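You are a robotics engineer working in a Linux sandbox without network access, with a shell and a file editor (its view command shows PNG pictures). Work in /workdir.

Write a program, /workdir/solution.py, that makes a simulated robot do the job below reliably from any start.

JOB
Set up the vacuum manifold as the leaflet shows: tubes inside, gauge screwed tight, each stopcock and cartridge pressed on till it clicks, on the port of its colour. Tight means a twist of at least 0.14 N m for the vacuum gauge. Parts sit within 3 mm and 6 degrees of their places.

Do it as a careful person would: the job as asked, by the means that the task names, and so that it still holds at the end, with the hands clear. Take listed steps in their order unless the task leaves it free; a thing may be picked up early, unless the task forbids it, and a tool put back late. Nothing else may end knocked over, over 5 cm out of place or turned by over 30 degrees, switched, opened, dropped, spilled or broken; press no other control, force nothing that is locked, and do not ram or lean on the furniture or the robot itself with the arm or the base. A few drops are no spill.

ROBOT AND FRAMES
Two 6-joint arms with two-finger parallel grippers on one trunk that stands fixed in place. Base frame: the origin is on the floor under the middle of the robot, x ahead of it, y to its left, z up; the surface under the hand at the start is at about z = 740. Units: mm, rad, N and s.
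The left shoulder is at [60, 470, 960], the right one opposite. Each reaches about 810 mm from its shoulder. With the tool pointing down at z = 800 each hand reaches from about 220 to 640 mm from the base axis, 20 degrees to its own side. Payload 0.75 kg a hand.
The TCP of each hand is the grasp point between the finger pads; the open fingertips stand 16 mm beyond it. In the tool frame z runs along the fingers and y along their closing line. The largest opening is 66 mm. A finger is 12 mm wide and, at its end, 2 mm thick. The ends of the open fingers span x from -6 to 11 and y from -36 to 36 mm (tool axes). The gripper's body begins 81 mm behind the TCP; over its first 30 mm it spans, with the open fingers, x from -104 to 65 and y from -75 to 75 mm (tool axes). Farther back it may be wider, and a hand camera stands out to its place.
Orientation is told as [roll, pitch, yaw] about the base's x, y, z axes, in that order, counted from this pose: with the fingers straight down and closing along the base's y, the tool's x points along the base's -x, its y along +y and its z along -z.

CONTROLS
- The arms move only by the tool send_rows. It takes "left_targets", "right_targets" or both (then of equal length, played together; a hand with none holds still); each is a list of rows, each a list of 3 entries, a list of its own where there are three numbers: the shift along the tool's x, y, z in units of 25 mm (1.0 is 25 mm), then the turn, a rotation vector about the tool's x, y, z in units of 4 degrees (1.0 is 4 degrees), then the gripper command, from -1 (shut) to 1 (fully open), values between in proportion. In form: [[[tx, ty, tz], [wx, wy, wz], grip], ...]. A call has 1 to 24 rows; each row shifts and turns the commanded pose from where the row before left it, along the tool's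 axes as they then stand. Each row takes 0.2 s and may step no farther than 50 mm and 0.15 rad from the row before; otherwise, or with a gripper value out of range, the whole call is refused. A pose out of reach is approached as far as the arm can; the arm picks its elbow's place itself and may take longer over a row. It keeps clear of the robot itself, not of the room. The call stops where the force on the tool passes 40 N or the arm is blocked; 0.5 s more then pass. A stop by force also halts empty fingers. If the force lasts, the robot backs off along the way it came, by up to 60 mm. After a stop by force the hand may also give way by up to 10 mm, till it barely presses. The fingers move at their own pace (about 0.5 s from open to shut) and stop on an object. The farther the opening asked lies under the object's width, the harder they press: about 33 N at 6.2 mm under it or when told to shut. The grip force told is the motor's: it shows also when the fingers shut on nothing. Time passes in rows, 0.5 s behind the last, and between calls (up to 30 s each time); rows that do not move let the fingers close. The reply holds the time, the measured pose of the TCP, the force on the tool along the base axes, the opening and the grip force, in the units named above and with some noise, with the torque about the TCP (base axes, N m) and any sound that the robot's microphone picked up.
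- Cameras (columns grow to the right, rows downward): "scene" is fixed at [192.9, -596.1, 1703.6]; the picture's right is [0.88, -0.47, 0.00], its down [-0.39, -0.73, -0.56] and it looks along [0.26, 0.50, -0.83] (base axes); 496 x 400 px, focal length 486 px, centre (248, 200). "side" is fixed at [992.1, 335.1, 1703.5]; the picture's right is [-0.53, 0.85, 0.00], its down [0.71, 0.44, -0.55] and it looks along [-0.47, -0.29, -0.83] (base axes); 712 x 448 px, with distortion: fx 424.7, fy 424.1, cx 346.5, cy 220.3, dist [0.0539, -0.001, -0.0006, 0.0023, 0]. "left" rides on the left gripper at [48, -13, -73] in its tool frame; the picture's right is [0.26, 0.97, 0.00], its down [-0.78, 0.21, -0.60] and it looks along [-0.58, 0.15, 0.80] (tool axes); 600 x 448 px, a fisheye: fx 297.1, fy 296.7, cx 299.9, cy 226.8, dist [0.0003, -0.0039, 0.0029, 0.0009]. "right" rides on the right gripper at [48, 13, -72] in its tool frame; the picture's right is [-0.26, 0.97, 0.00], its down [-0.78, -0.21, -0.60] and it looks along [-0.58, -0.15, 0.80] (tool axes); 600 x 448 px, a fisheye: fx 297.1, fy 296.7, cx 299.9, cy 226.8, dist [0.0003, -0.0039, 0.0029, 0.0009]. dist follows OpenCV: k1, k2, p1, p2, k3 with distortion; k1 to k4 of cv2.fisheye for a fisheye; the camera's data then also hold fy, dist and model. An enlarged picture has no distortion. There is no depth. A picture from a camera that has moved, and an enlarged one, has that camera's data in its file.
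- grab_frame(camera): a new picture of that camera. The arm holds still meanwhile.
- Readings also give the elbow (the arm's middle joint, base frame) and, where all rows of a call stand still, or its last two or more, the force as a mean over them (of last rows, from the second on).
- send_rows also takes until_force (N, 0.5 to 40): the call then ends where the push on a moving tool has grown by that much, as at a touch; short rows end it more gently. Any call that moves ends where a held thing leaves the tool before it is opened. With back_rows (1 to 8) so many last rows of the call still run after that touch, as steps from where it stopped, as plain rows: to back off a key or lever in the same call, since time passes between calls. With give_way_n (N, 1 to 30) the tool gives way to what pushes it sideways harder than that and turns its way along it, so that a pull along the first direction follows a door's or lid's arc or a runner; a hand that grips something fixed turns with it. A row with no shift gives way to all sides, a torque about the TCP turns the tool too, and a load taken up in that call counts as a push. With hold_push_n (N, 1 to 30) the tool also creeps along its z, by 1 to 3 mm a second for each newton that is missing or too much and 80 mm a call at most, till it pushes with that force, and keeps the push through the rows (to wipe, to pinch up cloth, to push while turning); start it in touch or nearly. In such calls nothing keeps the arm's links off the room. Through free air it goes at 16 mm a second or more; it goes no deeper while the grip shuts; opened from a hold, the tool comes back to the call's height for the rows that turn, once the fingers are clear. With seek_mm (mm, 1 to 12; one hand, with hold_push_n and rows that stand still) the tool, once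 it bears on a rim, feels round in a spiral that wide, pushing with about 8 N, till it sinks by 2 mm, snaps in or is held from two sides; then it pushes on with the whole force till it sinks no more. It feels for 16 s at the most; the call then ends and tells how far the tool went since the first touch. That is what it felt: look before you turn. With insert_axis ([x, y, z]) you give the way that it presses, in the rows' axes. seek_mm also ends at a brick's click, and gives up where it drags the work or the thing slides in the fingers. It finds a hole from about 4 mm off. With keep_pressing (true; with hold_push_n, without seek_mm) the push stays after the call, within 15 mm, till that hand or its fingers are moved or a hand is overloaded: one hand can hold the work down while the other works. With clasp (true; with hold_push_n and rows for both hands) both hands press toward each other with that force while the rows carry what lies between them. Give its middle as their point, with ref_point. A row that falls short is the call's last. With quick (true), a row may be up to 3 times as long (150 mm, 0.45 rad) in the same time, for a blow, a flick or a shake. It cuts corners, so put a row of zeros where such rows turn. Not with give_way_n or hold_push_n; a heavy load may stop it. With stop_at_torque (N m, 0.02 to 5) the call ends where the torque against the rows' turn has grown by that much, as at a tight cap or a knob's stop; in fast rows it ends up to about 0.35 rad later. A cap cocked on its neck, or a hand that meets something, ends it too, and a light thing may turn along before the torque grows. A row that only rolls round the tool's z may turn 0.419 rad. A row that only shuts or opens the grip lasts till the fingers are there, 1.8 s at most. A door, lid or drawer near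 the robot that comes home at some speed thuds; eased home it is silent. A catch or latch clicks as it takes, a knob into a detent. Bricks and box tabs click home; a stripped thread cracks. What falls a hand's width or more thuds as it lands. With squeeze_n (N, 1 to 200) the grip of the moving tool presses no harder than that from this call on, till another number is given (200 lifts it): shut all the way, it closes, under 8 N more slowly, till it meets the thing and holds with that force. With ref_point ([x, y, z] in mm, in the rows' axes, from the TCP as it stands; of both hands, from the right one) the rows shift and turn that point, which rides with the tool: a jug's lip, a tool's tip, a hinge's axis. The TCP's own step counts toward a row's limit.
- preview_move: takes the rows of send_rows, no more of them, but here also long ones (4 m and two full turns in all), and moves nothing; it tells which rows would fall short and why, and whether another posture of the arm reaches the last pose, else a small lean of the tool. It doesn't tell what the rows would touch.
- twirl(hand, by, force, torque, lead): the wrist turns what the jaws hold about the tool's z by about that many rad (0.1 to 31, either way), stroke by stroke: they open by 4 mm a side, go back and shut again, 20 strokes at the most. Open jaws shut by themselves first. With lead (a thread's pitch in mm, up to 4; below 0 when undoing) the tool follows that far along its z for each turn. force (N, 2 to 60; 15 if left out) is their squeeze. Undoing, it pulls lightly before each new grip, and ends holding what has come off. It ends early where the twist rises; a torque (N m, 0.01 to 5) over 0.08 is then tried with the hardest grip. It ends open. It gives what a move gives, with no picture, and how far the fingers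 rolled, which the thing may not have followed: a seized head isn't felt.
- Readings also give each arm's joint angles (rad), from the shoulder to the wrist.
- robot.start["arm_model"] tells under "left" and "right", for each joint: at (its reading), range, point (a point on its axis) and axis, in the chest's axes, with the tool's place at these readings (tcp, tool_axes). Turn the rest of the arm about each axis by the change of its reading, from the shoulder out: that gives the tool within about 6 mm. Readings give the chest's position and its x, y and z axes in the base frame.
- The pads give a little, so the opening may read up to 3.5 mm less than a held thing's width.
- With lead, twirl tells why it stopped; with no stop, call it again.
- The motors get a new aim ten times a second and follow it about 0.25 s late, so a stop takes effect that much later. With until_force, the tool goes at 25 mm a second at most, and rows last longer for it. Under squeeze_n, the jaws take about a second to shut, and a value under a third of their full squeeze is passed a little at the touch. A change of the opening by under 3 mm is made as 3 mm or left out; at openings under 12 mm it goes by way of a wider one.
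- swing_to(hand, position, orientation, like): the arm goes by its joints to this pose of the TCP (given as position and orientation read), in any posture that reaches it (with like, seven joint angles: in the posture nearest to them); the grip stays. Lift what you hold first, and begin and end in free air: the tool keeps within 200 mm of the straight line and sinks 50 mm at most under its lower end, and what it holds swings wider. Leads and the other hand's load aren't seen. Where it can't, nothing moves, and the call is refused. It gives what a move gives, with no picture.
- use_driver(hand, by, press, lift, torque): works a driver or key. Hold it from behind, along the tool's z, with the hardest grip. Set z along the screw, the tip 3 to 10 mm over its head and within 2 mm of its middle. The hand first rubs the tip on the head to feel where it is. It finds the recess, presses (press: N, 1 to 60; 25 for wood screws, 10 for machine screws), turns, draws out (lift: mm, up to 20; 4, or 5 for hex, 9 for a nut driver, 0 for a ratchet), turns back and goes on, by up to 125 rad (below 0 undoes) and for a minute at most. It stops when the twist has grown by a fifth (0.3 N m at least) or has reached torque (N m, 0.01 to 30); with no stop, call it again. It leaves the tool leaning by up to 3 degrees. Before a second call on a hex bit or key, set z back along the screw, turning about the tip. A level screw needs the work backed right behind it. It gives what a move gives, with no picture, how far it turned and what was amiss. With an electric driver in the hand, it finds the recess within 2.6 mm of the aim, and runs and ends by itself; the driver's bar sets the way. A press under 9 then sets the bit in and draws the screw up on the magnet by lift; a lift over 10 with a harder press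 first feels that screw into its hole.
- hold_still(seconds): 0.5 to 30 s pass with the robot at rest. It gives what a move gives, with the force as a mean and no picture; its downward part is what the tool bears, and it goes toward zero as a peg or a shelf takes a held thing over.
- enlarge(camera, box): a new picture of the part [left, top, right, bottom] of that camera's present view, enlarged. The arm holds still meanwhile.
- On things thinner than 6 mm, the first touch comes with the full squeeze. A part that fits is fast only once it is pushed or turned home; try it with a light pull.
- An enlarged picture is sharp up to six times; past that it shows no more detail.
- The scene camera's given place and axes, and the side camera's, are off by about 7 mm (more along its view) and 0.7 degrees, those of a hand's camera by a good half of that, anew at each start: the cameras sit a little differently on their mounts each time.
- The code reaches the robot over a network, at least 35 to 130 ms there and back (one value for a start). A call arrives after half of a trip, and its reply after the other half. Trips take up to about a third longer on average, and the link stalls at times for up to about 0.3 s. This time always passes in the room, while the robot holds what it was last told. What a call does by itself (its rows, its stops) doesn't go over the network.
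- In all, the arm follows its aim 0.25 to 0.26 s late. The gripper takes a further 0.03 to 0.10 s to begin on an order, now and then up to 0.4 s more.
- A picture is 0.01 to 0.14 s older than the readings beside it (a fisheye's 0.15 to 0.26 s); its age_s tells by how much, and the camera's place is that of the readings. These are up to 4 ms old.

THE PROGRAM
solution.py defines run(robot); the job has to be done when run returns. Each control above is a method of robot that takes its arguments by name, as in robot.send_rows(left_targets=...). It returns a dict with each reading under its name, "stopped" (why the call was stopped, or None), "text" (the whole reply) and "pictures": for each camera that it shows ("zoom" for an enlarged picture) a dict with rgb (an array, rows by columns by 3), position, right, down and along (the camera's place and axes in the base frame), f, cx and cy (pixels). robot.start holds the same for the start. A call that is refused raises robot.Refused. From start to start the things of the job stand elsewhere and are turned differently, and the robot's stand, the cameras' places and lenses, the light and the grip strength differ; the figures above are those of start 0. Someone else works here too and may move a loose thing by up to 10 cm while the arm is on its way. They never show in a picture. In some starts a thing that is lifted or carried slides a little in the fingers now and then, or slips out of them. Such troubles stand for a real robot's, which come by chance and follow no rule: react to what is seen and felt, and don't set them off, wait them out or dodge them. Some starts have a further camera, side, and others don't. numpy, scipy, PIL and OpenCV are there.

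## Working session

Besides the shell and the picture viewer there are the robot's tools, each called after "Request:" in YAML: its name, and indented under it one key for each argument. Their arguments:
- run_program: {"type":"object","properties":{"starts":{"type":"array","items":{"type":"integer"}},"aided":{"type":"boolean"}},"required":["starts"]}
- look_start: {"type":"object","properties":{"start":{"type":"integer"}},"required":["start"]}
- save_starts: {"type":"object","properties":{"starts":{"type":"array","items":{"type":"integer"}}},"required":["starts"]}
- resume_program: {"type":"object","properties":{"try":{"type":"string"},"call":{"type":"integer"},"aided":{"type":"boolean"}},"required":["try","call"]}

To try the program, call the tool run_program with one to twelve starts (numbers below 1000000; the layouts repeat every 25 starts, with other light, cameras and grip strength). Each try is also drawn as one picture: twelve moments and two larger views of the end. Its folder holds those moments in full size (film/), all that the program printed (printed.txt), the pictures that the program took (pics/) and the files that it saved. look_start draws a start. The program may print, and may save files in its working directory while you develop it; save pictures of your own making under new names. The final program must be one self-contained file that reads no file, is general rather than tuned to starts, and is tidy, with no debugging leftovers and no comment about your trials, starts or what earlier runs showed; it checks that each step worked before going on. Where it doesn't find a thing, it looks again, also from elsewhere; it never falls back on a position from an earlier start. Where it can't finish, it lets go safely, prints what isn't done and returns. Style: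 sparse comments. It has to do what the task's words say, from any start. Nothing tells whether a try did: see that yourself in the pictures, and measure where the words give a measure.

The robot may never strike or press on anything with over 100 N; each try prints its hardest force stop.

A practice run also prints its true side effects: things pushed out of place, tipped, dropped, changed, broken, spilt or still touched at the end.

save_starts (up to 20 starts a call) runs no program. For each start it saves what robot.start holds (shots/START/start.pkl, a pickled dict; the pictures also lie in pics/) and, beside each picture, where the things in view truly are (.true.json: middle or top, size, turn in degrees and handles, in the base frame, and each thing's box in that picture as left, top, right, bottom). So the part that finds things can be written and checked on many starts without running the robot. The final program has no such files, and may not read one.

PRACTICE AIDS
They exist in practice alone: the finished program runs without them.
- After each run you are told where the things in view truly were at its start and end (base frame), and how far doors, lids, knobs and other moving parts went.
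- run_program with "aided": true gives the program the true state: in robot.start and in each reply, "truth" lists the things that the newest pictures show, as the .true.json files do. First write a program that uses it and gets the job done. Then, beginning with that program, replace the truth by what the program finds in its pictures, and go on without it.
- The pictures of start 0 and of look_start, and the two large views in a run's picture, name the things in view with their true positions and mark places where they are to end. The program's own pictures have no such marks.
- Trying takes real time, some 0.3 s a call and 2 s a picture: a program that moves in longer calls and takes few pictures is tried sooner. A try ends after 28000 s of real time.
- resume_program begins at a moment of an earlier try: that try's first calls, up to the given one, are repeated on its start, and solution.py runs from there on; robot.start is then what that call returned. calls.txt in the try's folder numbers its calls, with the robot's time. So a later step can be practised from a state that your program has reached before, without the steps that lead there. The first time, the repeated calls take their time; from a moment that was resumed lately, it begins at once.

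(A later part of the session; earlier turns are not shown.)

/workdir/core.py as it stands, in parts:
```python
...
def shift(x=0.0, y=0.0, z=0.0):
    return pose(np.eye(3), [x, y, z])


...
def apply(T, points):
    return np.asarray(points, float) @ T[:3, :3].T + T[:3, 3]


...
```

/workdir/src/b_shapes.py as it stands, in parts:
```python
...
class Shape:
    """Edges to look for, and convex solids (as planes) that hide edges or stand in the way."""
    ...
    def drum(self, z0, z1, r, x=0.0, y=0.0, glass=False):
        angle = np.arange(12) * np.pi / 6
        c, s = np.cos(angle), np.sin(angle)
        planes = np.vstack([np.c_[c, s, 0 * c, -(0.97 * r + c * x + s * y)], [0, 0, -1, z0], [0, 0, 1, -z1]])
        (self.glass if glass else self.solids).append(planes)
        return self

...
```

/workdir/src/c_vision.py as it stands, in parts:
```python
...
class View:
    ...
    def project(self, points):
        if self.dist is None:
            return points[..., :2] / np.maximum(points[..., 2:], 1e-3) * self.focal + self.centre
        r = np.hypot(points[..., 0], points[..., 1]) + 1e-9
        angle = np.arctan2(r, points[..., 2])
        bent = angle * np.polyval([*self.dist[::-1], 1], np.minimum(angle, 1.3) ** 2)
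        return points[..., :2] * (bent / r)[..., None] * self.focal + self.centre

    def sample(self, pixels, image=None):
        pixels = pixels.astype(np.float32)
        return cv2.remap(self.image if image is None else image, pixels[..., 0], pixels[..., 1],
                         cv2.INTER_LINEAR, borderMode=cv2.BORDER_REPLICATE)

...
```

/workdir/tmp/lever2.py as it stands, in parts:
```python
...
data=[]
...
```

```bash
cd /workdir; cat > tmp/lever3.py <<'E'
import sys; sys.path.insert(0,'/workdir/tmp')
from lever2 import *
from scipy.optimize import minimize
# refit position with yaw fixed, then lever edge offsets
D=[]
body=Shape(1.2).rod(9,35,7).drum(0,9,2).box(-8.5,9.5,-3,3,16,24).box(9,12.5,-2.2,2.2,11,29)
for f,v,X in data[::2]:
    g=Fit(v,body,X,(1,1,1,.03,.03,.001),(5,4,3,3),shift(z=25)); eye=inv(g.X)[:3,3]
    az=np.degrees(np.arctan2(eye[1],eye[0]-10.8))
    # profile across the lever at z=26..28 in the plane through x=10.8 normal to the sight
    n=np.array([-np.sin(np.radians(az)),np.cos(np.radians(az)),0]); s=np.arange(-3.5,3.5,.05)
    prof=np.mean([v.sample(v.project(apply(g.X,np.array([10.8,0,z])+s[:,None]*n))[None])[0] for z in np.arange(25,28,.5)],0)
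    sl=np.linalg.norm(np.gradient(prof,axis=0),axis=1)
    a=s[s<-1.2][sl[s<-1.2].argmax()]; b=s[s>1.2][sl[s>1.2].argmax()]
    D.append((az,a,b,g.score))
D=np.array(sorted(D))
for r in D: print('%.0f %.2f %.2f w %.2f c %.2f sc %.2f'%(r[0],r[1],r[2],r[2]-r[1],(r[1]+r[2])/2,r[3]),end=' | ')
E
python3 tmp/lever3.py
```

```text
-41 -2.70 1.45 w 4.15 c -0.63 sc 0.92 | -38 -2.40 1.80 w 4.20 c -0.30 sc 0.97 | -37 -2.30 1.85 w 4.15 c -0.23 sc 0.97 | -37 -2.35 1.95 w 4.30 c -0.20 sc 1.00 | -37 -2.35 1.80 w 4.15 c -0.28 sc 0.97 | -37 -2.35 1.80 w 4.15 c -0.28 sc 1.00 | -37 -2.25 1.90 w 4.15 c -0.18 sc 0.94 | -37 -2.25 1.85 w 4.10 c -0.20 sc 0.95 | -37 -2.35 1.80 w 4.15 c -0.28 sc 0.97 | -36 -2.30 1.80 w 4.10 c -0.25 sc 0.94 | -36 -2.30 1.80 w 4.10 c -0.25 sc 0.97 | -36 -2.20 1.90 w 4.10 c -0.15 sc 0.97 | -35 -2.05 2.05 w 4.10 c -0.00 sc 0.97 | -34 -1.45 1.70 w 3.15 c 0.12 sc 1.00 | -34 -2.20 1.95 w 4.15 c -0.13 sc 0.96 | -33 -2.35 2.70 w 5.05 c 0.17 sc 0.98 | -32 -2.10 2.05 w 4.15 c -0.03 sc 0.94 | -31 -1.95 2.10 w 4.05 c 0.07 sc 0.96 | -31 -2.10 2.05 w 4.15 c -0.03 sc 0.96 | -31 -2.15 2.00 w 4.15 c -0.08 sc 0.98 | -31 -2.00 2.15 w 4.15 c 0.07 sc 0.96 | -30 -2.05 2.10 w 4.15 c 0.02 sc 0.98 | -29 -1.75 2.35 w 4.10 c 0.30 sc 0.95 | -28 -2.25 1.90 w 4.15 c -0.18 sc 0.95 | -24 -2.20 2.30 w 4.50 c 0.05 sc 0.94 | -24 -2.20 1.90 w 4.10 c -0.15 sc 0.91 | -23 -2.15 2.35 w 4.50 c 0.10 sc 0.88 | -23 -2.10 1.95 w 4.05 c -0.08 sc 0.86 | -23 -2.20 1.85 w 4.05 c -0.18 sc 0.89 | -23 -2.20 1.85 w 4.05 c -0.18 sc 0.88 | -23 -2.15 1.90 w 4.05 c -0.13 sc 0.90 | -23 -2.05 2.45 w 4.50 c 0.20 sc 0.80 | -23 -1.95 2.45 w 4.40 c 0.25 sc 0.90 | -23 -2.10 1.95 w 4.05 c -0.08 sc 0.84 | -23 -2.00 2.05 w 4.05 c 0.02 sc 0.91 | -22 -3.50 2.45 w 5.95 c -0.53 sc 0.93 | -22 -1.95 2.10 w 4.05 c 0.07 sc 0.83 | -20 -1.45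 3.40 w 4.85 c 0.97 sc 0.75 | -10 -2.15 1.75 w 3.90 c -0.20 sc 0.86 | -10 -2.10 1.80 w 3.90 c -0.15 sc 0.95 | -9 -2.10 1.75 w 3.85 c -0.18 sc 0.92 | -8 -1.95 1.95 w 3.90 c -0.00 sc 0.92 | -8 -2.15 1.70 w 3.85 c -0.23 sc 0.97 | -8 -1.90 1.95 w 3.85 c 0.02 sc 0.82 | -7 -2.00 1.80 w 3.80 c -0.10 sc 0.94 | 
```

```bash
cd /workdir && ls && wc -l src/*.py core.py dev.py && cat build.sh && cat src/a_geometry.py src/b_shapes.py
```

```text
__pycache__
ba.py
build.sh
core.py
dev.py
kin.py
lg.sh
models.py
mont.py
pics
plot.py
runs
shots
solution.py
src
start0
t.py
t2.py
tmp
vis.py
   102 src/a_geometry.py
   212 src/b_shapes.py
   181 src/c_vision.py
   158 src/d_arm.py
   111 src/e_room.py
   257 src/f_skills.py
   116 src/g_handling.py
   404 src/h_job.py
  1541 core.py
   161 dev.py
  3243 total
#!/bin/bash
cd /workdir && cat src/[a-z]_*.py > core.py && python3 -m pyflakes core.py 2>/dev/null; python3 -c "import core"
"""Sets up the vacuum manifold: carrier, tubes, lid, gauge, stopcocks, cartridges.

Things are found by fitting their edges to the hand cameras' pictures, and the same fits calibrate the arms.
Lengths are in mm, poses are 4 x 4 matrices, headings and tilts are in degrees.
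"""
import itertools

import cv2
import numpy as np
from scipy.optimize import linear_sum_assignment
from scipy.spatial import ConvexHull
from scipy.spatial.transform import Rotation

TABLE = 740.0
UP = np.array([0.0, 0.0, 1.0])
DOWN = np.diag([-1.0, 1.0, -1.0])


class Failed(Exception):
    """A step cannot be finished."""


# ---------------------------------------------------------------- geometry

def rot(vector):
    return cv2.Rodrigues(np.array(vector, float))[0]


def rotvec(R):
    axis = np.array([R[2, 1] - R[1, 2], R[0, 2] - R[2, 0], R[1, 0] - R[0, 1]]) / 2
    sine, cosine = np.linalg.norm(axis), (np.trace(R) - 1) / 2
    if cosine < -0.9:
        return Rotation.from_matrix(R).as_rotvec()
    return axis * (np.arctan2(sine, cosine) / sine if sine > 1e-12 else 1.0)


def pose(R, position):
    T = np.eye(4)
    T[:3, :3], T[:3, 3] = R, position
    return T


def inv(T):
    return pose(T[:3, :3].T, -T[:3, :3].T @ T[:3, 3])


def shift(x=0.0, y=0.0, z=0.0):
    return pose(np.eye(3), [x, y, z])


def spin(degrees):
    return pose(rot([0, 0, np.radians(degrees)]), [0, 0, 0])


def twist(step):
    return pose(rot(step[3:]), step[:3])


def untwist(T):
    return np.r_[T[:3, 3], rotvec(T[:3, :3])]


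def apply(T, points):
    return np.asarray(points, float) @ T[:3, :3].T + T[:3, 3]


def unit(v):
    return v / (np.linalg.norm(v, axis=-1, keepdims=True) + 1e-12)


def wrap(degrees):
    return (degrees + 180) % 360 - 180


def yaw_of(T):
    return np.degrees(np.arctan2(T[1, 0], T[0, 0]))


def lean_of(T):
    return np.degrees(np.arccos(np.clip(T[2, 2], -1, 1)))


def level(T):
    return shift(*T[:3, 3]) @ spin(yaw_of(T))


def tool(heading, tilt, position=(0, 0, 0)):
    """A tool pose whose fingers lean from straight down toward the heading."""
    return pose(rot([0, 0, np.radians(heading)]) @ rot([0, -np.radians(tilt), 0]) @ DOWN, position)


def between(A, B, share):
    turn = rotvec(A[:3, :3].T @ B[:3, :3])
    return pose(A[:3, :3] @ rot(turn * share), A[:3, 3] + (B[:3, 3] - A[:3, 3]) * share)


def apart(A, B):
    """Distance (mm) and angle (rad) between two poses."""
    step = untwist(inv(A) @ B)
    return np.linalg.norm(step[:3]), np.linalg.norm(step[3:])


# ---------------------------------------------------------------- shapes

class Shape:
    """Edges to look for, and convex solids (as planes) that hide edges or stand in the way."""

    def __init__(self, pitch=2.5):
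        self.pitch, self.weight = pitch, 1.0
        self.points, self.dirs, self.weights = np.zeros((0, 3)), np.zeros((0, 3)), np.zeros(0)
        self.flanks, self.solids, self.glass = [], [], []

    def faint(self, weight):
        """Edges added from here on count this much."""
        self.weight = weight
        return self

    def edge(self, points, dirs, weights=None):
        self.points = np.vstack([self.points, points])
        self.dirs = np.vstack([self.dirs, dirs])
        self.weights = np.r_[self.weights, np.full(len(points), self.weight) if weights is None else weights]
        return self

    def steps(self, length):
        count = max(2, int(length / self.pitch))
        return (np.arange(count) + 0.5) / count

    def line(self, a, b):
        span = np.subtract(b, a, dtype=float)
        steps = self.steps(np.linalg.norm(span))
        return self.edge(a + np.outer(steps, span), np.tile(unit(span), (len(steps), 1)))

    def ring(self, z, r, x=0.0, y=0.0):
        angle = 2 * np.pi * self.steps(2 * np.pi * r)
        c, s = np.cos(angle), np.sin(angle)
        return self.edge(np.c_[x + r * c, y + r * s, z + 0 * c], np.c_[-s, c, 0 * c])

    def rect(self, x0, x1, y0, y1, z, corner=0.0):
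        for x, y in ((x0, y0), (x1, y1)):
            self.line((x0 + corner, y, z), (x1 - corner, y, z)).line((x, y0 + corner, z), (x, y1 - corner, z))
        return self

    def posts(self, x0, x1, y0, y1, z0, z1):
        for x, y in itertools.product((x0, x1), (y0, y1)):
            self.line((x, y, z0), (x, y, z1))
        return self

    def flank(self, z0, z1, r, x=0.0, y=0.0):
        """The two sides of an upright cylinder, wherever it is seen from."""
        self.flanks += [(x, y, z0 + (z1 - z0) * step, r, self.weight) for step in self.steps(z1 - z0)]
        return self

    def box(self, x0, x1, y0, y1, z0, z1, glass=False):
        planes = np.c_[np.vstack([-np.eye(3), np.eye(3)]), [x0, y0, z0, -x1, -y1, -z1]]
        (self.glass if glass else self.solids).append(planes)
        return self

    def drum(self, z0, z1, r, x=0.0, y=0.0, glass=False):
        angle = np.arange(12) * np.pi / 6
        c, s = np.cos(angle), np.sin(angle)
        planes = np.vstack([np.c_[c, s, 0 * c, -(0.97 * r + c * x + s * y)], [0, 0, -1, z0], [0, 0, 1, -z1]])
        (self.glass if glass else self.solids).append(planes)
        return self

    def rod(self, z0, z1, r, x=0.0, y=0.0):
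        return self.drum(z0, z1, r, x, y).flank(z0, z1, r, x, y).ring(z0, r, x, y).ring(z1, r, x, y)

    def hull(self, points):
        self.solids.append(np.unique(ConvexHull(points).equations.round(6), axis=0))
        return self

    def add(self, other, x=0.0, y=0.0, z=0.0):
        offset = np.array([x, y, z], float)
        for mine, theirs in ((self.solids, other.solids), (self.glass, other.glass)):
            mine += [np.c_[p[:, :3], p[:, 3] - p[:, :3] @ offset] for p in theirs]
        self.flanks += [(a + x, b + y, c + z, r, weight) for a, b, c, r, weight in other.flanks]
        return self.edge(other.points + offset, other.dirs, other.weights)

    def corners(self):
        """Some points on the outside, down to the foot."""
        points = self.points[::8]
        return np.vstack([points, points * [1, 1, 0]])

    def opaque(self):
        shape = Shape()
        shape.solids = self.solids + self.glass
        return shape

    def outline(self, eye):
        """Points, directions and weights of the edges as they lie for this eye."""
        x, y, z, r, weights = np.reshape(self.flanks, (-1, 5)).T
        toward = np.arctan2(eye[1] - y, eye[0] - x)
        spread = np.arccos(np.minimum(r / np.hypot(eye[0] - x, eye[1] - y), 1))
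        sides = [np.c_[x + r * np.cos(a), y + r * np.sin(a), z] for a in (toward - spread, toward + spread)]
        return (np.vstack([self.points] + sides), np.vstack([self.dirs, np.tile(UP, (2 * len(x), 1))]),
                np.r_[self.weights, weights, weights])

    def hides(self, points, eye, grow):
        hidden = np.zeros(len(points), bool)
        for planes in self.solids:
            start = points @ planes[:, :3].T + planes[:, 3] - grow
            slope = planes[:, :3] @ eye + planes[:, 3] - grow - start
            slope[np.abs(slope) < 1e-9] = 1e-9
            cross = -start / slope
            hidden |= np.where(slope < 0, cross, 0).max(1).clip(0) < np.where(slope > 0, cross, 1).min(1).clip(None, 1)
        return hidden

    def distance(self, points):
        """A lower bound on the distance from the nearest point to the solids."""
        return min([(points @ p[:, :3].T + p[:, 3]).max(1).min() for p in self.solids + self.glass], default=np.inf)


def finger_edges(gap):
    shape = Shape(1.3)
    for side in (1, -1):
        y = side * gap / 2
        shape.line((4, y, 16), (-4, y, 16))
        shape.line((5.25, y + side * 3.04, 14), (13.2, y + side * 19.9, -25))
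        shape.line((-5.45, y + side * 0.09, 14), (-25.15, y + side * 5.61, -40))
    return shape


# Cuts through a finger: z, least and greatest x, inner and outer y beyond half the opening.
FINGER = [(16, -5, 5, 0, 2.2), (-25, -19.7, 13.2, 4, 19.9), (-33, -22.6, 25, 5, 30), (-62, -33, 25, 7.8, 34)]


def finger_corners(gap, side, cuts):
    return [(x, side * (gap / 2 + y), z) for z, x0, x1, y0, y1 in cuts for x in (x0, x1) for y in (y0, y1)]


def finger_solids(gap):
    shape = Shape()
    for side, i in itertools.product((1, -1), range(len(FINGER) - 1)):
        shape.hull(finger_corners(gap, side, FINGER[i:i + 2]))
    return shape


def hand_points(gap, lens):
    """Points on the outside of a gripper with its cameras."""
    cuts = [np.array(a) + (np.array(b) - a) * t
            for a, b, n in zip(FINGER, FINGER[1:], (8, 1, 3)) for t in np.arange(n + 1) / n]
    fingers = finger_corners(gap, 1, cuts) + finger_corners(gap, -1, cuts)
    body = list(itertools.product((-30, 0, 30), np.linspace(-75, 75, 7), (-81, -111)))
    housing = list(itertools.product((-104, -70), (-25, 0, 25), (-95, -140)))
    camera = lens + np.array(list(itertools.product((-12, 3, 18), (-14, 0, 14), (7, -18))))
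    return np.vstack([fingers, body, housing, camera])


PORTS = [(-100.0 + 35 * i, -15.0) for i in range(5)]
GAUGE_PORT = (100.0, -15.0)
PORT_TOP = 47.0
RIM = 105.0
TANK_FLOOR = 8.0
LID_PLUG = 13.0
HOLE_TOP = 51.0
KNOB = (0.0, 18.0, 77.0)
KNOB_TOP = (0.0, 18.0, 83.0)
BAR = (-3.0, -15.2, 29.0)


def tank_shape():
    shape = Shape().rect(-130, 130, -58, 58, RIM).rect(-121.4, 121.4, -49.1, 49.1, RIM).faint(0.5)
    for a, b in itertools.product((-110, 110), (-40, 40)):
        shape.rect(a - 10, a + 10, b - 10, b + 10, 1.5)
    for wall in ((-130, -122, -58, 58), (122, 130, -58, 58), (-130, 130, -58, -50), (-130, 130, 50, 58)):
        shape.box(*wall, 0, RIM, glass=True).box(*wall, RIM - 2, RIM)
    return shape


def carrier_shape():
    shape = Shape().rect(-119, 119, -47, 47, 4, corner=9).box(-119, 119, -47, 47, 0, 4)
    for x, y in PORTS:
        shape.ring(HOLE_TOP, 8.7, x, y)
    block = (-117, 57, -31, 1)
    shape.rect(*block, HOLE_TOP).box(*block, 4, HOLE_TOP).faint(0.6).posts(*block, 4, HOLE_TOP)
    shape.faint(0.3).rect(*block, 24.3).rect(-119, 119, -47, 47, 1.8, corner=9).faint(0.6)
    x, y = KNOB[:2]
    shape.flank(4, 66, 6, x, y).drum(4, 70, 6, x, y).flank(70, 89.5, 9, x, y).drum(70, 89.5, 9, x, y)
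    return shape.ring(92, 6.5, x, y).drum(89, 92, 6.5, x, y)


def lid_shape():
    shape = Shape().rect(-130, 130, -58, 58, 21, corner=4).box(-130, 130, -58, 58, LID_PLUG, 21)
    for (x, y), outer, inner in zip(PORTS + [GAUGE_PORT], [8.4] * 5 + [9.9], [4.6] * 5 + [6.6]):
        shape.faint(1.0).rod(36, PORT_TOP, outer, x, y).faint(0.5).ring(PORT_TOP, inner, x, y)
    bar = (-114.5, 120, -29.9, -0.5)
    return shape.rect(*bar, 36, corner=3).box(*bar, 21, 36).box(-121, 121, -49, 49, 0, LID_PLUG)


def rack_shape(x0, x1, height):
    shape = Shape().rect(x0, x1, -22, 22, height).box(x0, x1, -22, 22, 0, height)
    return shape.faint(0.6).rect(x0, x1, -22, 22, 0).posts(x0, x1, -22, 22, 0, height)


class Kind:
    """A kind of part, standing upright with its foot at the origin."""

    def __init__(self, name, shape, length, radius, grip, slots, foot, paint=None):
        self.name, self.shape, self.length, self.radius = name, shape, length, radius
        self.grip, self.slots, self.foot, self.paint = grip, slots, foot, paint


SLOTS = [-80.0, -40.0, 0.0, 40.0, 80.0]
TUBE = Kind('tube', Shape(1.5).faint(0.4).drum(0, 85, 8, glass=True).flank(8, 62, 8).rod(62, 78.2, 8).flank(78.2, 85, 8)
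            .ring(85, 8), 85, 8, 70, SLOTS, 5)
STOPCOCK = Kind('stopcock', Shape(1.2).rod(9, 35, 7).drum(0, 9, 2).box(-8.5, 9.5, -3, 3, 16, 24)
                .drum(12, 28.5, 1.87, 10.8).flank(14, 28, 1.87, 10.8), 35, 7, 25, SLOTS, 7, (32, 7))
CARTRIDGE = Kind('cartridge', Shape(1.5).rod(39, 61, 7.85).rod(73, 75, 10.45).ring(75, 6.7)
                 .drum(10, 73, 7.75).drum(0, 10, 2, glass=True), 75, 7.75, 55, SLOTS, 5, (50, 7.85))
GAUGE = Kind('gauge', Shape(1.5).drum(23, 41.5, 20).flank(23, 41.5, 20).ring(23, 20).ring(43.4, 18)
             .drum(0, 10, 4.8).drum(10, 23, 8),
             43.4, 20, 32, [137.0], 7)
```

```bash
cd /workdir && cat src/c_vision.py
```

```text
# ---------------------------------------------------------------- vision

class View:
    """A picture, the camera's pose, and the (shape, pose in the camera, margin) of what may block the sight."""

    def __init__(self, picture, camera=np.eye(4)):
        self.camera, self.blockers = camera, []
        self.rgb = picture['rgb'].astype(np.float32)
        self.image = cv2.GaussianBlur(np.sqrt(self.rgb * 255), (0, 0), 0.7)
        self.size = np.array(self.rgb.shape[1::-1])
        self.focal = np.array([picture['f'], picture.get('fy', picture['f'])])
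        self.centre = np.array([picture['cx'], picture['cy']]) - 0.5
        self.dist = picture['dist'] if picture.get('model') == 'fisheye' else None

    def project(self, points):
        if self.dist is None:
            return points[..., :2] / np.maximum(points[..., 2:], 1e-3) * self.focal + self.centre
        r = np.hypot(points[..., 0], points[..., 1]) + 1e-9
        angle = np.arctan2(r, points[..., 2])
        bent = angle * np.polyval([*self.dist[::-1], 1], np.minimum(angle, 1.3) ** 2)
        return points[..., :2] * (bent / r)[..., None] * self.focal + self.centre

    def sample(self, pixels, image=None):
        pixels = pixels.astype(np.float32)
        return cv2.remap(self.image if image is None else image, pixels[..., 0], pixels[..., 1],
                         cv2.INTER_LINEAR, borderMode=cv2.BORDER_REPLICATE)

    def sees(self, points):
        pixels = self.project(points)
        seen = (points[:, 2] > 5) & (pixels > 4).all(1) & (pixels < self.size - 5).all(1)
        for shape, X, margin in self.blockers:
            seen[seen] = ~shape.hides(apply(inv(X), points[seen]), inv(X)[:3, 3], margin)
        return seen

    def edges(self, shape, X):
        """The shape's edges in sight: points, pixels, normals, weights, and their share of all that face the camera."""
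        eye = inv(X)[:3, 3]
        points, dirs, weights = shape.outline(eye)
        facing = ~shape.hides(points, eye, -0.3)
        seen = facing & self.sees(apply(X, points))
        points, dirs, weights = points[seen], dirs[seen], weights[seen]
        pixels = self.project(apply(X, points))
        normals = unit(self.project(apply(X, points + 0.05 * dirs)) - pixels)[:, ::-1] * [1, -1]
        keep = np.unique((pixels // 4) @ [1, 1000] * 4 + direction_bins(normals) // 2, return_index=True)[1]
        return points[keep], pixels[keep], normals[keep], weights[keep], seen.sum() / max(facing.sum(), 1)

    def nearest_edge(self, pixels, normals, span, floor):
        """How far along each normal the likeliest edge lies, and whether there is one."""
        steps = np.arange(-span - 2, span + 3.0)
        across = pixels[:, None] + steps[None, :, None] * normals[:, None]
        along = (normals[:, ::-1] * [1, -1])[:, None]
        profile = sum(self.sample(across + k * along) for k in (-1.5, 0, 1.5)) / 3
        slope = np.linalg.norm(profile[:, 2:] - profile[:, :-2], axis=-1) / 2
        before, here, after = slope[:, :-2], slope[:, 1:-1], slope[:, 2:]
        peaks = (here >= before) & (here > after) & (here > floor)
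        merit = peaks * np.sqrt(here) * np.exp(-(steps[2:-2] / span) ** 2)
        best = np.arange(len(pixels)), merit.argmax(1)
        bend = np.minimum(before[best] - 2 * here[best] + after[best], -1e-6)
        found = peaks[best]
        return found * (steps[2:-2][best[1]] + (before[best] - after[best]) / (2 * bend)), found

    def colour(self, points):
        """Median colour at the points in sight, with the cast of the light taken out; None if they are hidden."""
        seen = self.sees(points)
        if not seen.any():
            return None
        return np.median(self.sample(self.project(points[seen])[None], self.rgb)[0], axis=0) / self.white()

    def white(self):
        pixels = self.rgb[::6, ::6].reshape(-1, 3) + 1
        grey = pixels[(pixels.min(1) > 0.6 * pixels.max(1)) & (pixels.max(1) > 50) & (pixels.max(1) < 245)]
        return np.median(grey / grey.mean(1, keepdims=True), axis=0) if len(grey) > 50 else np.ones(3)


class Fit:
    """The pose X of a shape in the camera; score is the share of its edge points in sight that lie on an edge."""

    def __init__(self, view, shape, X, sigma, spans=(14, 10, 7, 5, 4, 3, 3), frame=np.eye(4), floor=2.0):
        self.X, self.score, self.share, self.count, self.info = X, 0.0, 0.0, 0, np.zeros((6, 6))
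        prior, back = inv(X @ frame), inv(frame)
        stiffness = np.diag(1 / np.square(sigma if len(sigma) == 6 else np.repeat(sigma, 3)))
        for span in spans:
            points, pixels, normals, weights, self.share = view.edges(shape, self.X)
            if len(points) < 8:
                self.score = 0.0
                return
            offset, found = view.nearest_edge(pixels, normals, span, floor)
            goal, scale = pixels + offset[:, None] * normals, max(span / 4, 0.7)
            nudged = [view.project(apply(self.X @ frame @ twist(step) @ back, points)) for step in 1e-4 * np.eye(6)]
            slopes = ((np.array(nudged) - pixels) * normals).sum(2).T / 1e-4
            for _ in range(3):
                error = ((goal - view.project(apply(self.X, points))) * normals).sum(1)
                weight = found * weights / (1 + (error / scale) ** 2) ** 2 / (2 * scale) ** 2
                self.info = slopes.T @ (weight[:, None] * slopes)
                pull = slopes.T @ (weight * error) - stiffness @ untwist(prior @ self.X @ frame)
                self.X = self.X @ frame @ twist(np.linalg.solve(self.info + stiffness, pull)) @ back
            hits = found & (np.abs(error) < 1.1)
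            self.score, self.count = hits @ weights / weights.sum(), hits.sum()


def edge_maps(image, full=6.0):
    """Eight blurred maps of how clear an edge is, one for each direction of its normal."""
    gx, gy = cv2.Sobel(image, -1, 1, 0) / 8, cv2.Sobel(image, -1, 0, 1) / 8
    slopes = [np.linalg.norm(gx * np.cos(a) + gy * np.sin(a), axis=-1) for a in np.arange(8) * np.pi / 8]
    maps = []
    for k in range(8):
        clear = cv2.dilate(np.clip((slopes[k] - slopes[(k + 4) % 8]) / full, 0, 1), np.ones((3, 3)))
        clear = cv2.GaussianBlur(clear, (0, 0), 1.5)
        maps.append(clear - cv2.blur(clear, (25, 25)))
    return np.array(maps)


def direction_bins(normals):
    return np.round(np.arctan2(normals[:, 1], normals[:, 0]) * 8 / np.pi).astype(int) % 8


def search(view, shape, height, centre, radius, yaws, count=8):
    """The likeliest poses in the room of a shape that stands level at this height."""
    cell, pad = 2.0, 90
    half = int(radius / cell) + pad
    grid = np.stack(np.meshgrid(*[np.arange(-half, half + 1) * cell + c for c in centre[:2]]), -1)
    keep = (shape.dirs[:, 2] == 0) & (shape.points[:, 2] > 1) & ~shape.hides(shape.points, np.array([0, 0, 1e4]), -0.3)
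    keep = np.flatnonzero(keep)[::max(1, keep.sum() // 130)]
    points, dirs, weights = shape.points[keep], shape.dirs[keep], shape.weights[keep].tolist()
    maps = {}
    for z in np.unique(points[:, 2]):
        plane = apply(inv(view.camera), np.dstack([grid, np.full(grid.shape[:2], height + z)]))
        seen = view.sees(plane[::4, ::4].reshape(-1, 3)).reshape(plane[::4, ::4].shape[:2]).astype(np.float32)
        seen = cv2.erode(cv2.resize(seen, grid.shape[1::-1]), np.ones((5, 5)))
        maps[z] = edge_maps(view.sample(view.project(plane))) * seen
    width = 2 * (half - pad) + 1
    found = []
    for yaw in yaws:
        cells = np.round(apply(spin(yaw), points)[:, :2] / cell).astype(int) + pad
        bins = direction_bins(apply(spin(yaw + 90), dirs))
        total = sum(weight * maps[z][k, j:j + width:2, i:i + width:2]
                    for z, k, (i, j), weight in zip(points[:, 2], bins, cells, weights))
        for _ in range(3):
            j, i = np.unravel_index(total.argmax(), total.shape)
            found.append((total[j, i], *grid[2 * j + pad, 2 * i + pad], yaw))
            total[max(j - 4, 0):j + 5, max(i - 4, 0):i + 5] = -np.inf
    best = []
    for _, x, y, yaw in sorted(found, reverse=True):
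        if len(best) < count and all(np.hypot(x - a, y - b) > 15 or abs(wrap(yaw - c)) > 8 for a, b, c in best):
            best.append((x, y, yaw))
    return [shift(x, y, height) @ spin(yaw) for x, y, yaw in best]


def best_guesses(view, shape, X, guesses, count):
    """Of many poses of a shape near X, those whose edges fall best on the picture's."""
    maps = np.pad(edge_maps(cv2.pyrDown(view.image), 10.0), ((0, 0), (1, 1), (1, 1)))
    points, _, normals, weights, _ = view.edges(shape, X)
    bins, merits = direction_bins(normals), []
    for guess in guesses:
        i, j = (view.project(apply(guess, points)) / 2 + 1.5).astype(int).clip(0, np.array(maps.shape[:0:-1]) - 1).T
        merits.append(maps[bins, j, i] @ weights)
    return [guesses[i] for i in np.argsort(merits)[::-1][:count]]


def refit(view, shape, X, sigma, moves, frame=np.eye(4)):
    """The best fit near X; long edges alone can hold a fit at a wrong place, so the moves round it are tried too."""
    fit, centre = Fit(view, shape, X, sigma, frame=frame), X
    moves = np.array([frame @ twist(move) @ inv(frame) for move in itertools.product(*moves)])
    for _ in range(2):
        if fit.score > 0.92:
            break
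        guesses = best_guesses(view, shape, centre, centre @ moves, 4)
        fits = [fit] + [Fit(view, shape, guess, sigma, (7, 5, 4, 3, 3), frame) for guess in guesses]
        fit = max(fits, key=lambda fit: fit.score - 0.003 * apart(fit.X @ frame, X @ frame)[0])
        centre = fit.X
    return fit


def saturation(rgb):
    return 1 - (rgb.min() + 4) / (rgb.max() + 4)


def hue(rgb):
    return np.arctan2(np.sqrt(3) * (rgb[1] - rgb[2]), 2 * rgb[0] - rgb[1] - rgb[2])
```

```bash
cd /workdir && cat src/d_arm.py src/e_room.py
```

```text
# ---------------------------------------------------------------- arms

JOINTS = [0, 1, 3, 4, 5, 6]
AXES = np.eye(3)[[2, 1, 1, 0, 1, 0]]  # with the arm stretched out along x
STIFFNESS = np.array([90, 122, 230, 43, 80, 20.0])  # N m / rad
FRICTION = np.array([3.2, 1.1, 6.2, 2.3, 4.2, 2.6]) / 1000  # rad
SHOULDER_FRICTION = 39.5e-6  # rad more for each mm of reach
SAG = 6.0  # N at the wrist that the motors leave to the joints' springs
OPEN = 66.0
PINCH = 12.0  # the fingers bear on a thing this far beyond the TCP


class Stopped(Failed):
    """The robot cut a move short."""


class Lost(Failed):
    """A thing has left the fingers."""


class Arm:
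    """Kinematics, calibration and command of one arm; q holds the joint angles of the pose that is read."""

    def __init__(self, robot, side):
        self.robot, self.side = robot, side
        start = robot.start
        model = start['arm_model'][side]
        points = np.vstack([np.array(model['point'])[[1, 3, 5]], model['tcp']]) + start['chest position']
        self.shoulder, self.links = points[0], np.linalg.norm(np.diff(points, axis=0), axis=1)
        self.pivots = self.shoulder + np.outer(np.r_[0, np.cumsum(self.links)][[0, 0, 1, 2, 2, 2]], [1, 0, 0])
        self.rest = tool(0, 90, self.shoulder + [self.links.sum(), 0, 0])
        self.wrist = np.array([0, 0, -self.links[2]])
        zero = self.angles(pose(np.array(model['tool_axes']).T, points[3])) - np.array(model['at'])[JOINTS]
        self.limits = np.array(model['range'])[JOINTS] + (zero * AXES[:, 1])[:, None]
        self.offsets, self.flange, self.bias = np.zeros(6), np.eye(4), np.zeros(6)
        self.grip, self.load, self.push, self.held, self.sense = OPEN, 0.0, 0.0, None, np.zeros(6)
        self.take(start)
        self.aim = self.felt_aim()
        picture = start['pictures'][side]
        axes = Rotation.from_matrix(np.c_[picture['right'], picture['down'], picture['along']]).as_matrix()
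        self.lens = inv(self.reading) @ pose(axes, picture['position'])
        self.fisheye = View(picture)

    def chain(self, q):
        T, axes, pivots = np.eye(4), [], []
        for axis, pivot, angle in zip(AXES, self.pivots, q):
            axes.append(T[:3, :3] @ axis)
            pivots.append(apply(T, pivot))
            R = rot(axis * angle)
            T = T @ pose(R, pivot - R @ pivot)
        return T @ self.rest, np.array(axes), np.array(pivots)

    def angles(self, T):
        """Joint angles of the ideal arm at the pose T, elbow up; the arm stretches out where T is too far."""
        reach = apply(T, self.wrist) - self.shoulder
        a, b, d = *self.links[:2], np.linalg.norm(reach)
        rise = np.arcsin(reach[2] / d)
        bend = np.arccos(np.clip([(a * a + d * d - b * b) / (2 * a * d), (b * b + d * d - a * a) / (2 * b * d)], -1, 1))
        waist = np.arctan2(reach[1], reach[0])
        shoulder, pitch = -rise - bend[0], -rise + bend[1]
        R = rot([0, -pitch, 0]) @ rot([0, 0, -waist]) @ T[:3, :3] @ self.rest[:3, :3].T
        return np.array([waist, shoulder, pitch - shoulder, np.arctan2(R[1, 0], -R[2, 0]),
                         np.arccos(np.clip(R[0, 0], -1, 1)), np.arctan2(R[0, 1], R[0, 2])])

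    def place(self, q=None):
        """Where the tool truly is at the readings q."""
        return self.chain((self.q if q is None else q) + self.offsets)[0] @ self.flange

    def solve(self, T):
        return self.angles(T @ inv(self.flange)) - self.offsets

    def stretch(self, T):
        return np.linalg.norm(apply(T @ inv(self.flange), self.wrist) - self.shoulder)

    def ease(self, T):
        """Positive where T is reached clear of full stretch, of the joints' ends and of the wrist's singularity."""
        q = self.solve(T)
        room = np.minimum(q - self.limits[:, 0], self.limits[:, 1] - q).min() - 0.1
        return min((595 - self.stretch(T)) / 30, (q[4] - 0.25) / 0.3, room / 0.2, (1.7 - abs(q[3])) / 0.5)

    def bearing(self, point):
        return np.degrees(np.arctan2(point[1] - self.shoulder[1], point[0] - self.shoulder[0]))

    def take(self, reply):
        self.reply = reply
        turn = Rotation.from_euler('xyz', reply[self.side + '_orientation']).as_matrix()
        self.reading = pose(turn @ DOWN, reply[self.side + '_position'])
        self.q = self.angles(self.reading)
        self.gap = reply[self.side + '_finger_gap']

    def give(self, q, force, point=None):
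        """How far the joints' springs give under a force at a point (the wrist, if none is named)."""
        _, axes, pivots = self.chain(q)
        levers = (pivots[4] if point is None else point) - pivots
        return np.cross(axes, levers) @ force / 1000 / STIFFNESS

    def felt_aim(self):
        """The commanded pose, worked out from the motors' load."""
        force = self.reply.get(self.side + '_mean force') or self.reply[self.side + '_contact_force']
        torque = self.chain(self.q)[1] @ self.reply[self.side + '_wrist_torque'] / STIFFNESS
        return self.chain(self.q + self.give(self.q, SAG * UP - force) - torque)[0]

    def lead(self, q, sense, push=0.0):
        """The command that holds the joints at q while they slide in this sense and the fingers push downward."""
        pinch, wrist = apply(self.chain(q)[0], [(0, 0, PINCH), self.wrist])
        friction = FRICTION + np.eye(6)[1] * SHOULDER_FRICTION * np.hypot(*(wrist - self.shoulder)[:2])
        return q + self.give(q, SAG * UP) + self.give(q, (self.load - push) * UP, pinch) + friction * sense + self.bias

    def rows_to(self, command):
        goal, start = self.chain(command)[0], self.aim
        far, angle = apart(start, goal)
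        count = int(max(far / 45, angle / 0.14)) + 1
        rows = []
        for i in range(count):
            T = between(start, goal, (i + 1) / count)
            step = untwist(inv(self.aim) @ T)
            rows.append([list(step[:3] / 25), list(np.degrees(step[3:]) / 4), 2 * self.grip / OPEN - 1])
            self.aim = T
        return rows

    def still(self, count):
        return [[[0, 0, 0], [0, 0, 0], 2 * self.grip / OPEN - 1]] * count

    def rows_along(self, path, push=0.0):
        """Rows that lead the joints through the path, with their friction taken up beforehand."""
        steps = np.diff([self.q, *path], axis=0)
        senses = np.clip(steps * min(len(path), 4) / 0.002, -1, 1)
        rows = self.rows_to(self.lead(self.q, 0.7 * senses[0], self.push))
        for q, sense, force in zip(path, senses, np.broadcast_to(push, len(path))):
            rows += self.rows_to(self.lead(q, sense, force))
            self.push = force
        self.sense = np.where(np.abs(path[-1] - self.q) > 0.008, np.trunc(senses[-1]), 0)
        return rows

    def learn(self):
        """Corrects the command's drift, and the model of the joints' lag, by where a free move came to rest."""
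        if not self.load:
            self.aim = between(self.aim, self.felt_aim(), 0.25)
        miss = self.angles(self.aim) - self.lead(self.q, self.sense)
        self.bias += 0.25 * np.clip(miss, -0.012, 0.012) * np.abs(self.sense)

    def line(self, poses, step):
        """Joint angles along straight lines of the tool from pose to pose."""
        path = []
        for start, goal in zip(poses, poses[1:]):
            far, angle = apart(start, goal)
            count = int(max(far, angle * 250) / step) + 1
            path += [self.solve(between(start, goal, (i + 1) / count)) for i in range(count)]
        return path

    def outline(self, gap=None):
        """Points on the hand and on what it holds, in the tool's frame."""
        points = hand_points(self.gap if gap is None else gap, self.lens[:3, 3])
        if self.held:
            points = np.vstack([points, apply(self.held.pose, self.held.corners)])
        return points


# ---------------------------------------------------------------- the room

class Thing:
    """A thing that stands level, with the parts that stand in it; spot is its x, y, z and yaw."""

    def __init__(self, name, body, turns=360):
        self.name, self.body, self.turns = name, body, turns
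        self.parts, self.hues, self.order = {}, {}, None
        self.spot, self.height, self.carried = None, TABLE, False

    @property
    def pose(self):
        return shift(*self.spot[:3]) @ spin(self.spot[3])

    def put(self, T):
        self.spot = np.array([T[0, 3], T[1, 3], self.height, yaw_of(T), self.height])

    def shape(self, without=None):
        shape = Shape().add(self.body)
        for key, (kind, position) in self.parts.items():
            if key != without:
                shape.add(kind.shape, *position)
        return shape

    def fill(self, kind):
        self.parts.update({(kind.name, i): (kind, (x, 0, kind.foot)) for i, x in enumerate(kind.slots)})
        return self


class Held:
    """What a hand holds: its shape, its pose in the tool's frame, and the point of it that is pinched."""

    def __init__(self, name, shape, held_pose, point, corners):
        self.name, self.shape, self.pose, self.point, self.corners = name, shape, held_pose, point, corners
        self.cover, self.fast = shape.opaque(), False


class Room:
    """What is known of the things, and the sightings from which their places and the arms' errors are estimated."""

    def __init__(self, arms):
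        self.arms, self.sightings = arms, []
        self.tank = Thing('tank', tank_shape(), 180)
        self.carrier = Thing('tube carrier', carrier_shape())
        self.lid = Thing('lid', lid_shape())
        self.tubes = Thing('tube rack', rack_shape(-105, 105, 32.5), 180).fill(TUBE)
        self.cocks = Thing('stopcock rack', rack_shape(-103, 167, 16)).fill(STOPCOCK).fill(GAUGE)
        self.cartridges = Thing('cartridge rack', rack_shape(-105, 105, 27.6), 180).fill(CARTRIDGE)
        self.things = [self.tank, self.carrier, self.lid, self.cocks, self.cartridges, self.tubes]

    def standing(self):
        return [thing for thing in self.things if thing.spot is not None and not thing.carried]

    def put(self, thing, T):
        """Notes a thing's new place; the tank and what is set into it go together."""
        stack = [other for other in self.standing() if other is self.tank or other.height > TABLE]
        for other in stack if thing in stack else [thing]:
            other.put(T)

    def obstacles(self, skip=(), without=None):
        """A function that tells how near some points come to the table and to the things."""
        solids = [(inv(thing.pose), thing.shape(without)) for thing in self.standing() if thing not in skip]

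        def clearance(points, table=True):
            least = points[:, 2].min() - TABLE if table else np.inf
            for T, shape in solids:
                local = apply(T, points)
                near = local[(np.abs(local - [20, 0, 60]) < [200, 110, 130]).all(1)]
                if len(near):
                    least = min(least, shape.distance(near))
            return least
        return clearance

    def record(self, arm, thing, fit):
        spread = np.linalg.inv(fit.info + np.diag([1e-4] * 3 + [1] * 3)) + np.diag([1.0] * 3 + [0.003 ** 2] * 3)
        self.sightings = self.sightings[-89:] + [(arm, arm.q.copy(), thing.spot, fit.X, np.linalg.inv(spread))]
        self.calibrate()

    def calibrate(self):
        spots = list({id(spot): spot for _, _, spot, _, _ in self.sightings}.values())
        size = 12 * len(self.arms) + 4 * len(spots)
        column = {id(spot): 12 * len(self.arms) + 4 * i for i, spot in enumerate(spots)}
        sigma = np.r_[([0.015] * 6 + [4.0] * 3 + [0.025] * 3) * len(self.arms), [1e3, 1e3, 1.5, 1e2] * len(spots)]
        for round_ in range(4):
            state = [np.r_[arm.offsets, untwist(arm.flange)] for arm in self.arms]
            state += [[0, 0, spot[2] - spot[4], 0] for spot in spots]
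            normal, pull = np.diag(sigma ** -2), -np.concatenate(state) / sigma ** 2
            for arm, q, spot, X, weight in self.sightings:
                T, axes, pivots = arm.chain(q + arm.offsets)
                T = T @ arm.flange
                stand = shift(*spot[:3]) @ spin(spot[3])
                error = untwist(inv(T @ arm.lens @ X) @ stand)
                turns = np.vstack([axes, np.zeros((3, 3)), T[:3, :3].T])
                moves = np.cross(turns, spot[:3] - np.vstack([pivots, np.tile(T[:3, 3], (6, 1))]))
                moves[6:9] = T[:3, :3].T
                turns = np.vstack([-turns, np.zeros((3, 3)), np.radians(UP)])
                moves = np.vstack([-moves, np.eye(3), np.zeros(3)])
                slopes = np.c_[moves @ stand[:3, :3], turns @ stand[:3, :3]]
                if round_:
                    weight = weight / (1 + error @ weight @ error / 12)
                index = np.r_[12 * self.arms.index(arm) + np.arange(12), column[id(spot)] + np.arange(4)]
                normal[np.ix_(index, index)] += slopes @ weight @ slopes.T
                pull[index] -= slopes @ weight @ error
            step = np.linalg.solve(normal, pull)
            for i, arm in enumerate(self.arms):
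                arm.offsets = arm.offsets + step[12 * i:12 * i + 6]
                arm.flange = arm.flange @ twist(step[12 * i + 6:12 * i + 12])
            for spot in spots:
                spot[:4] += step[column[id(spot)]:column[id(spot)] + 4]
```

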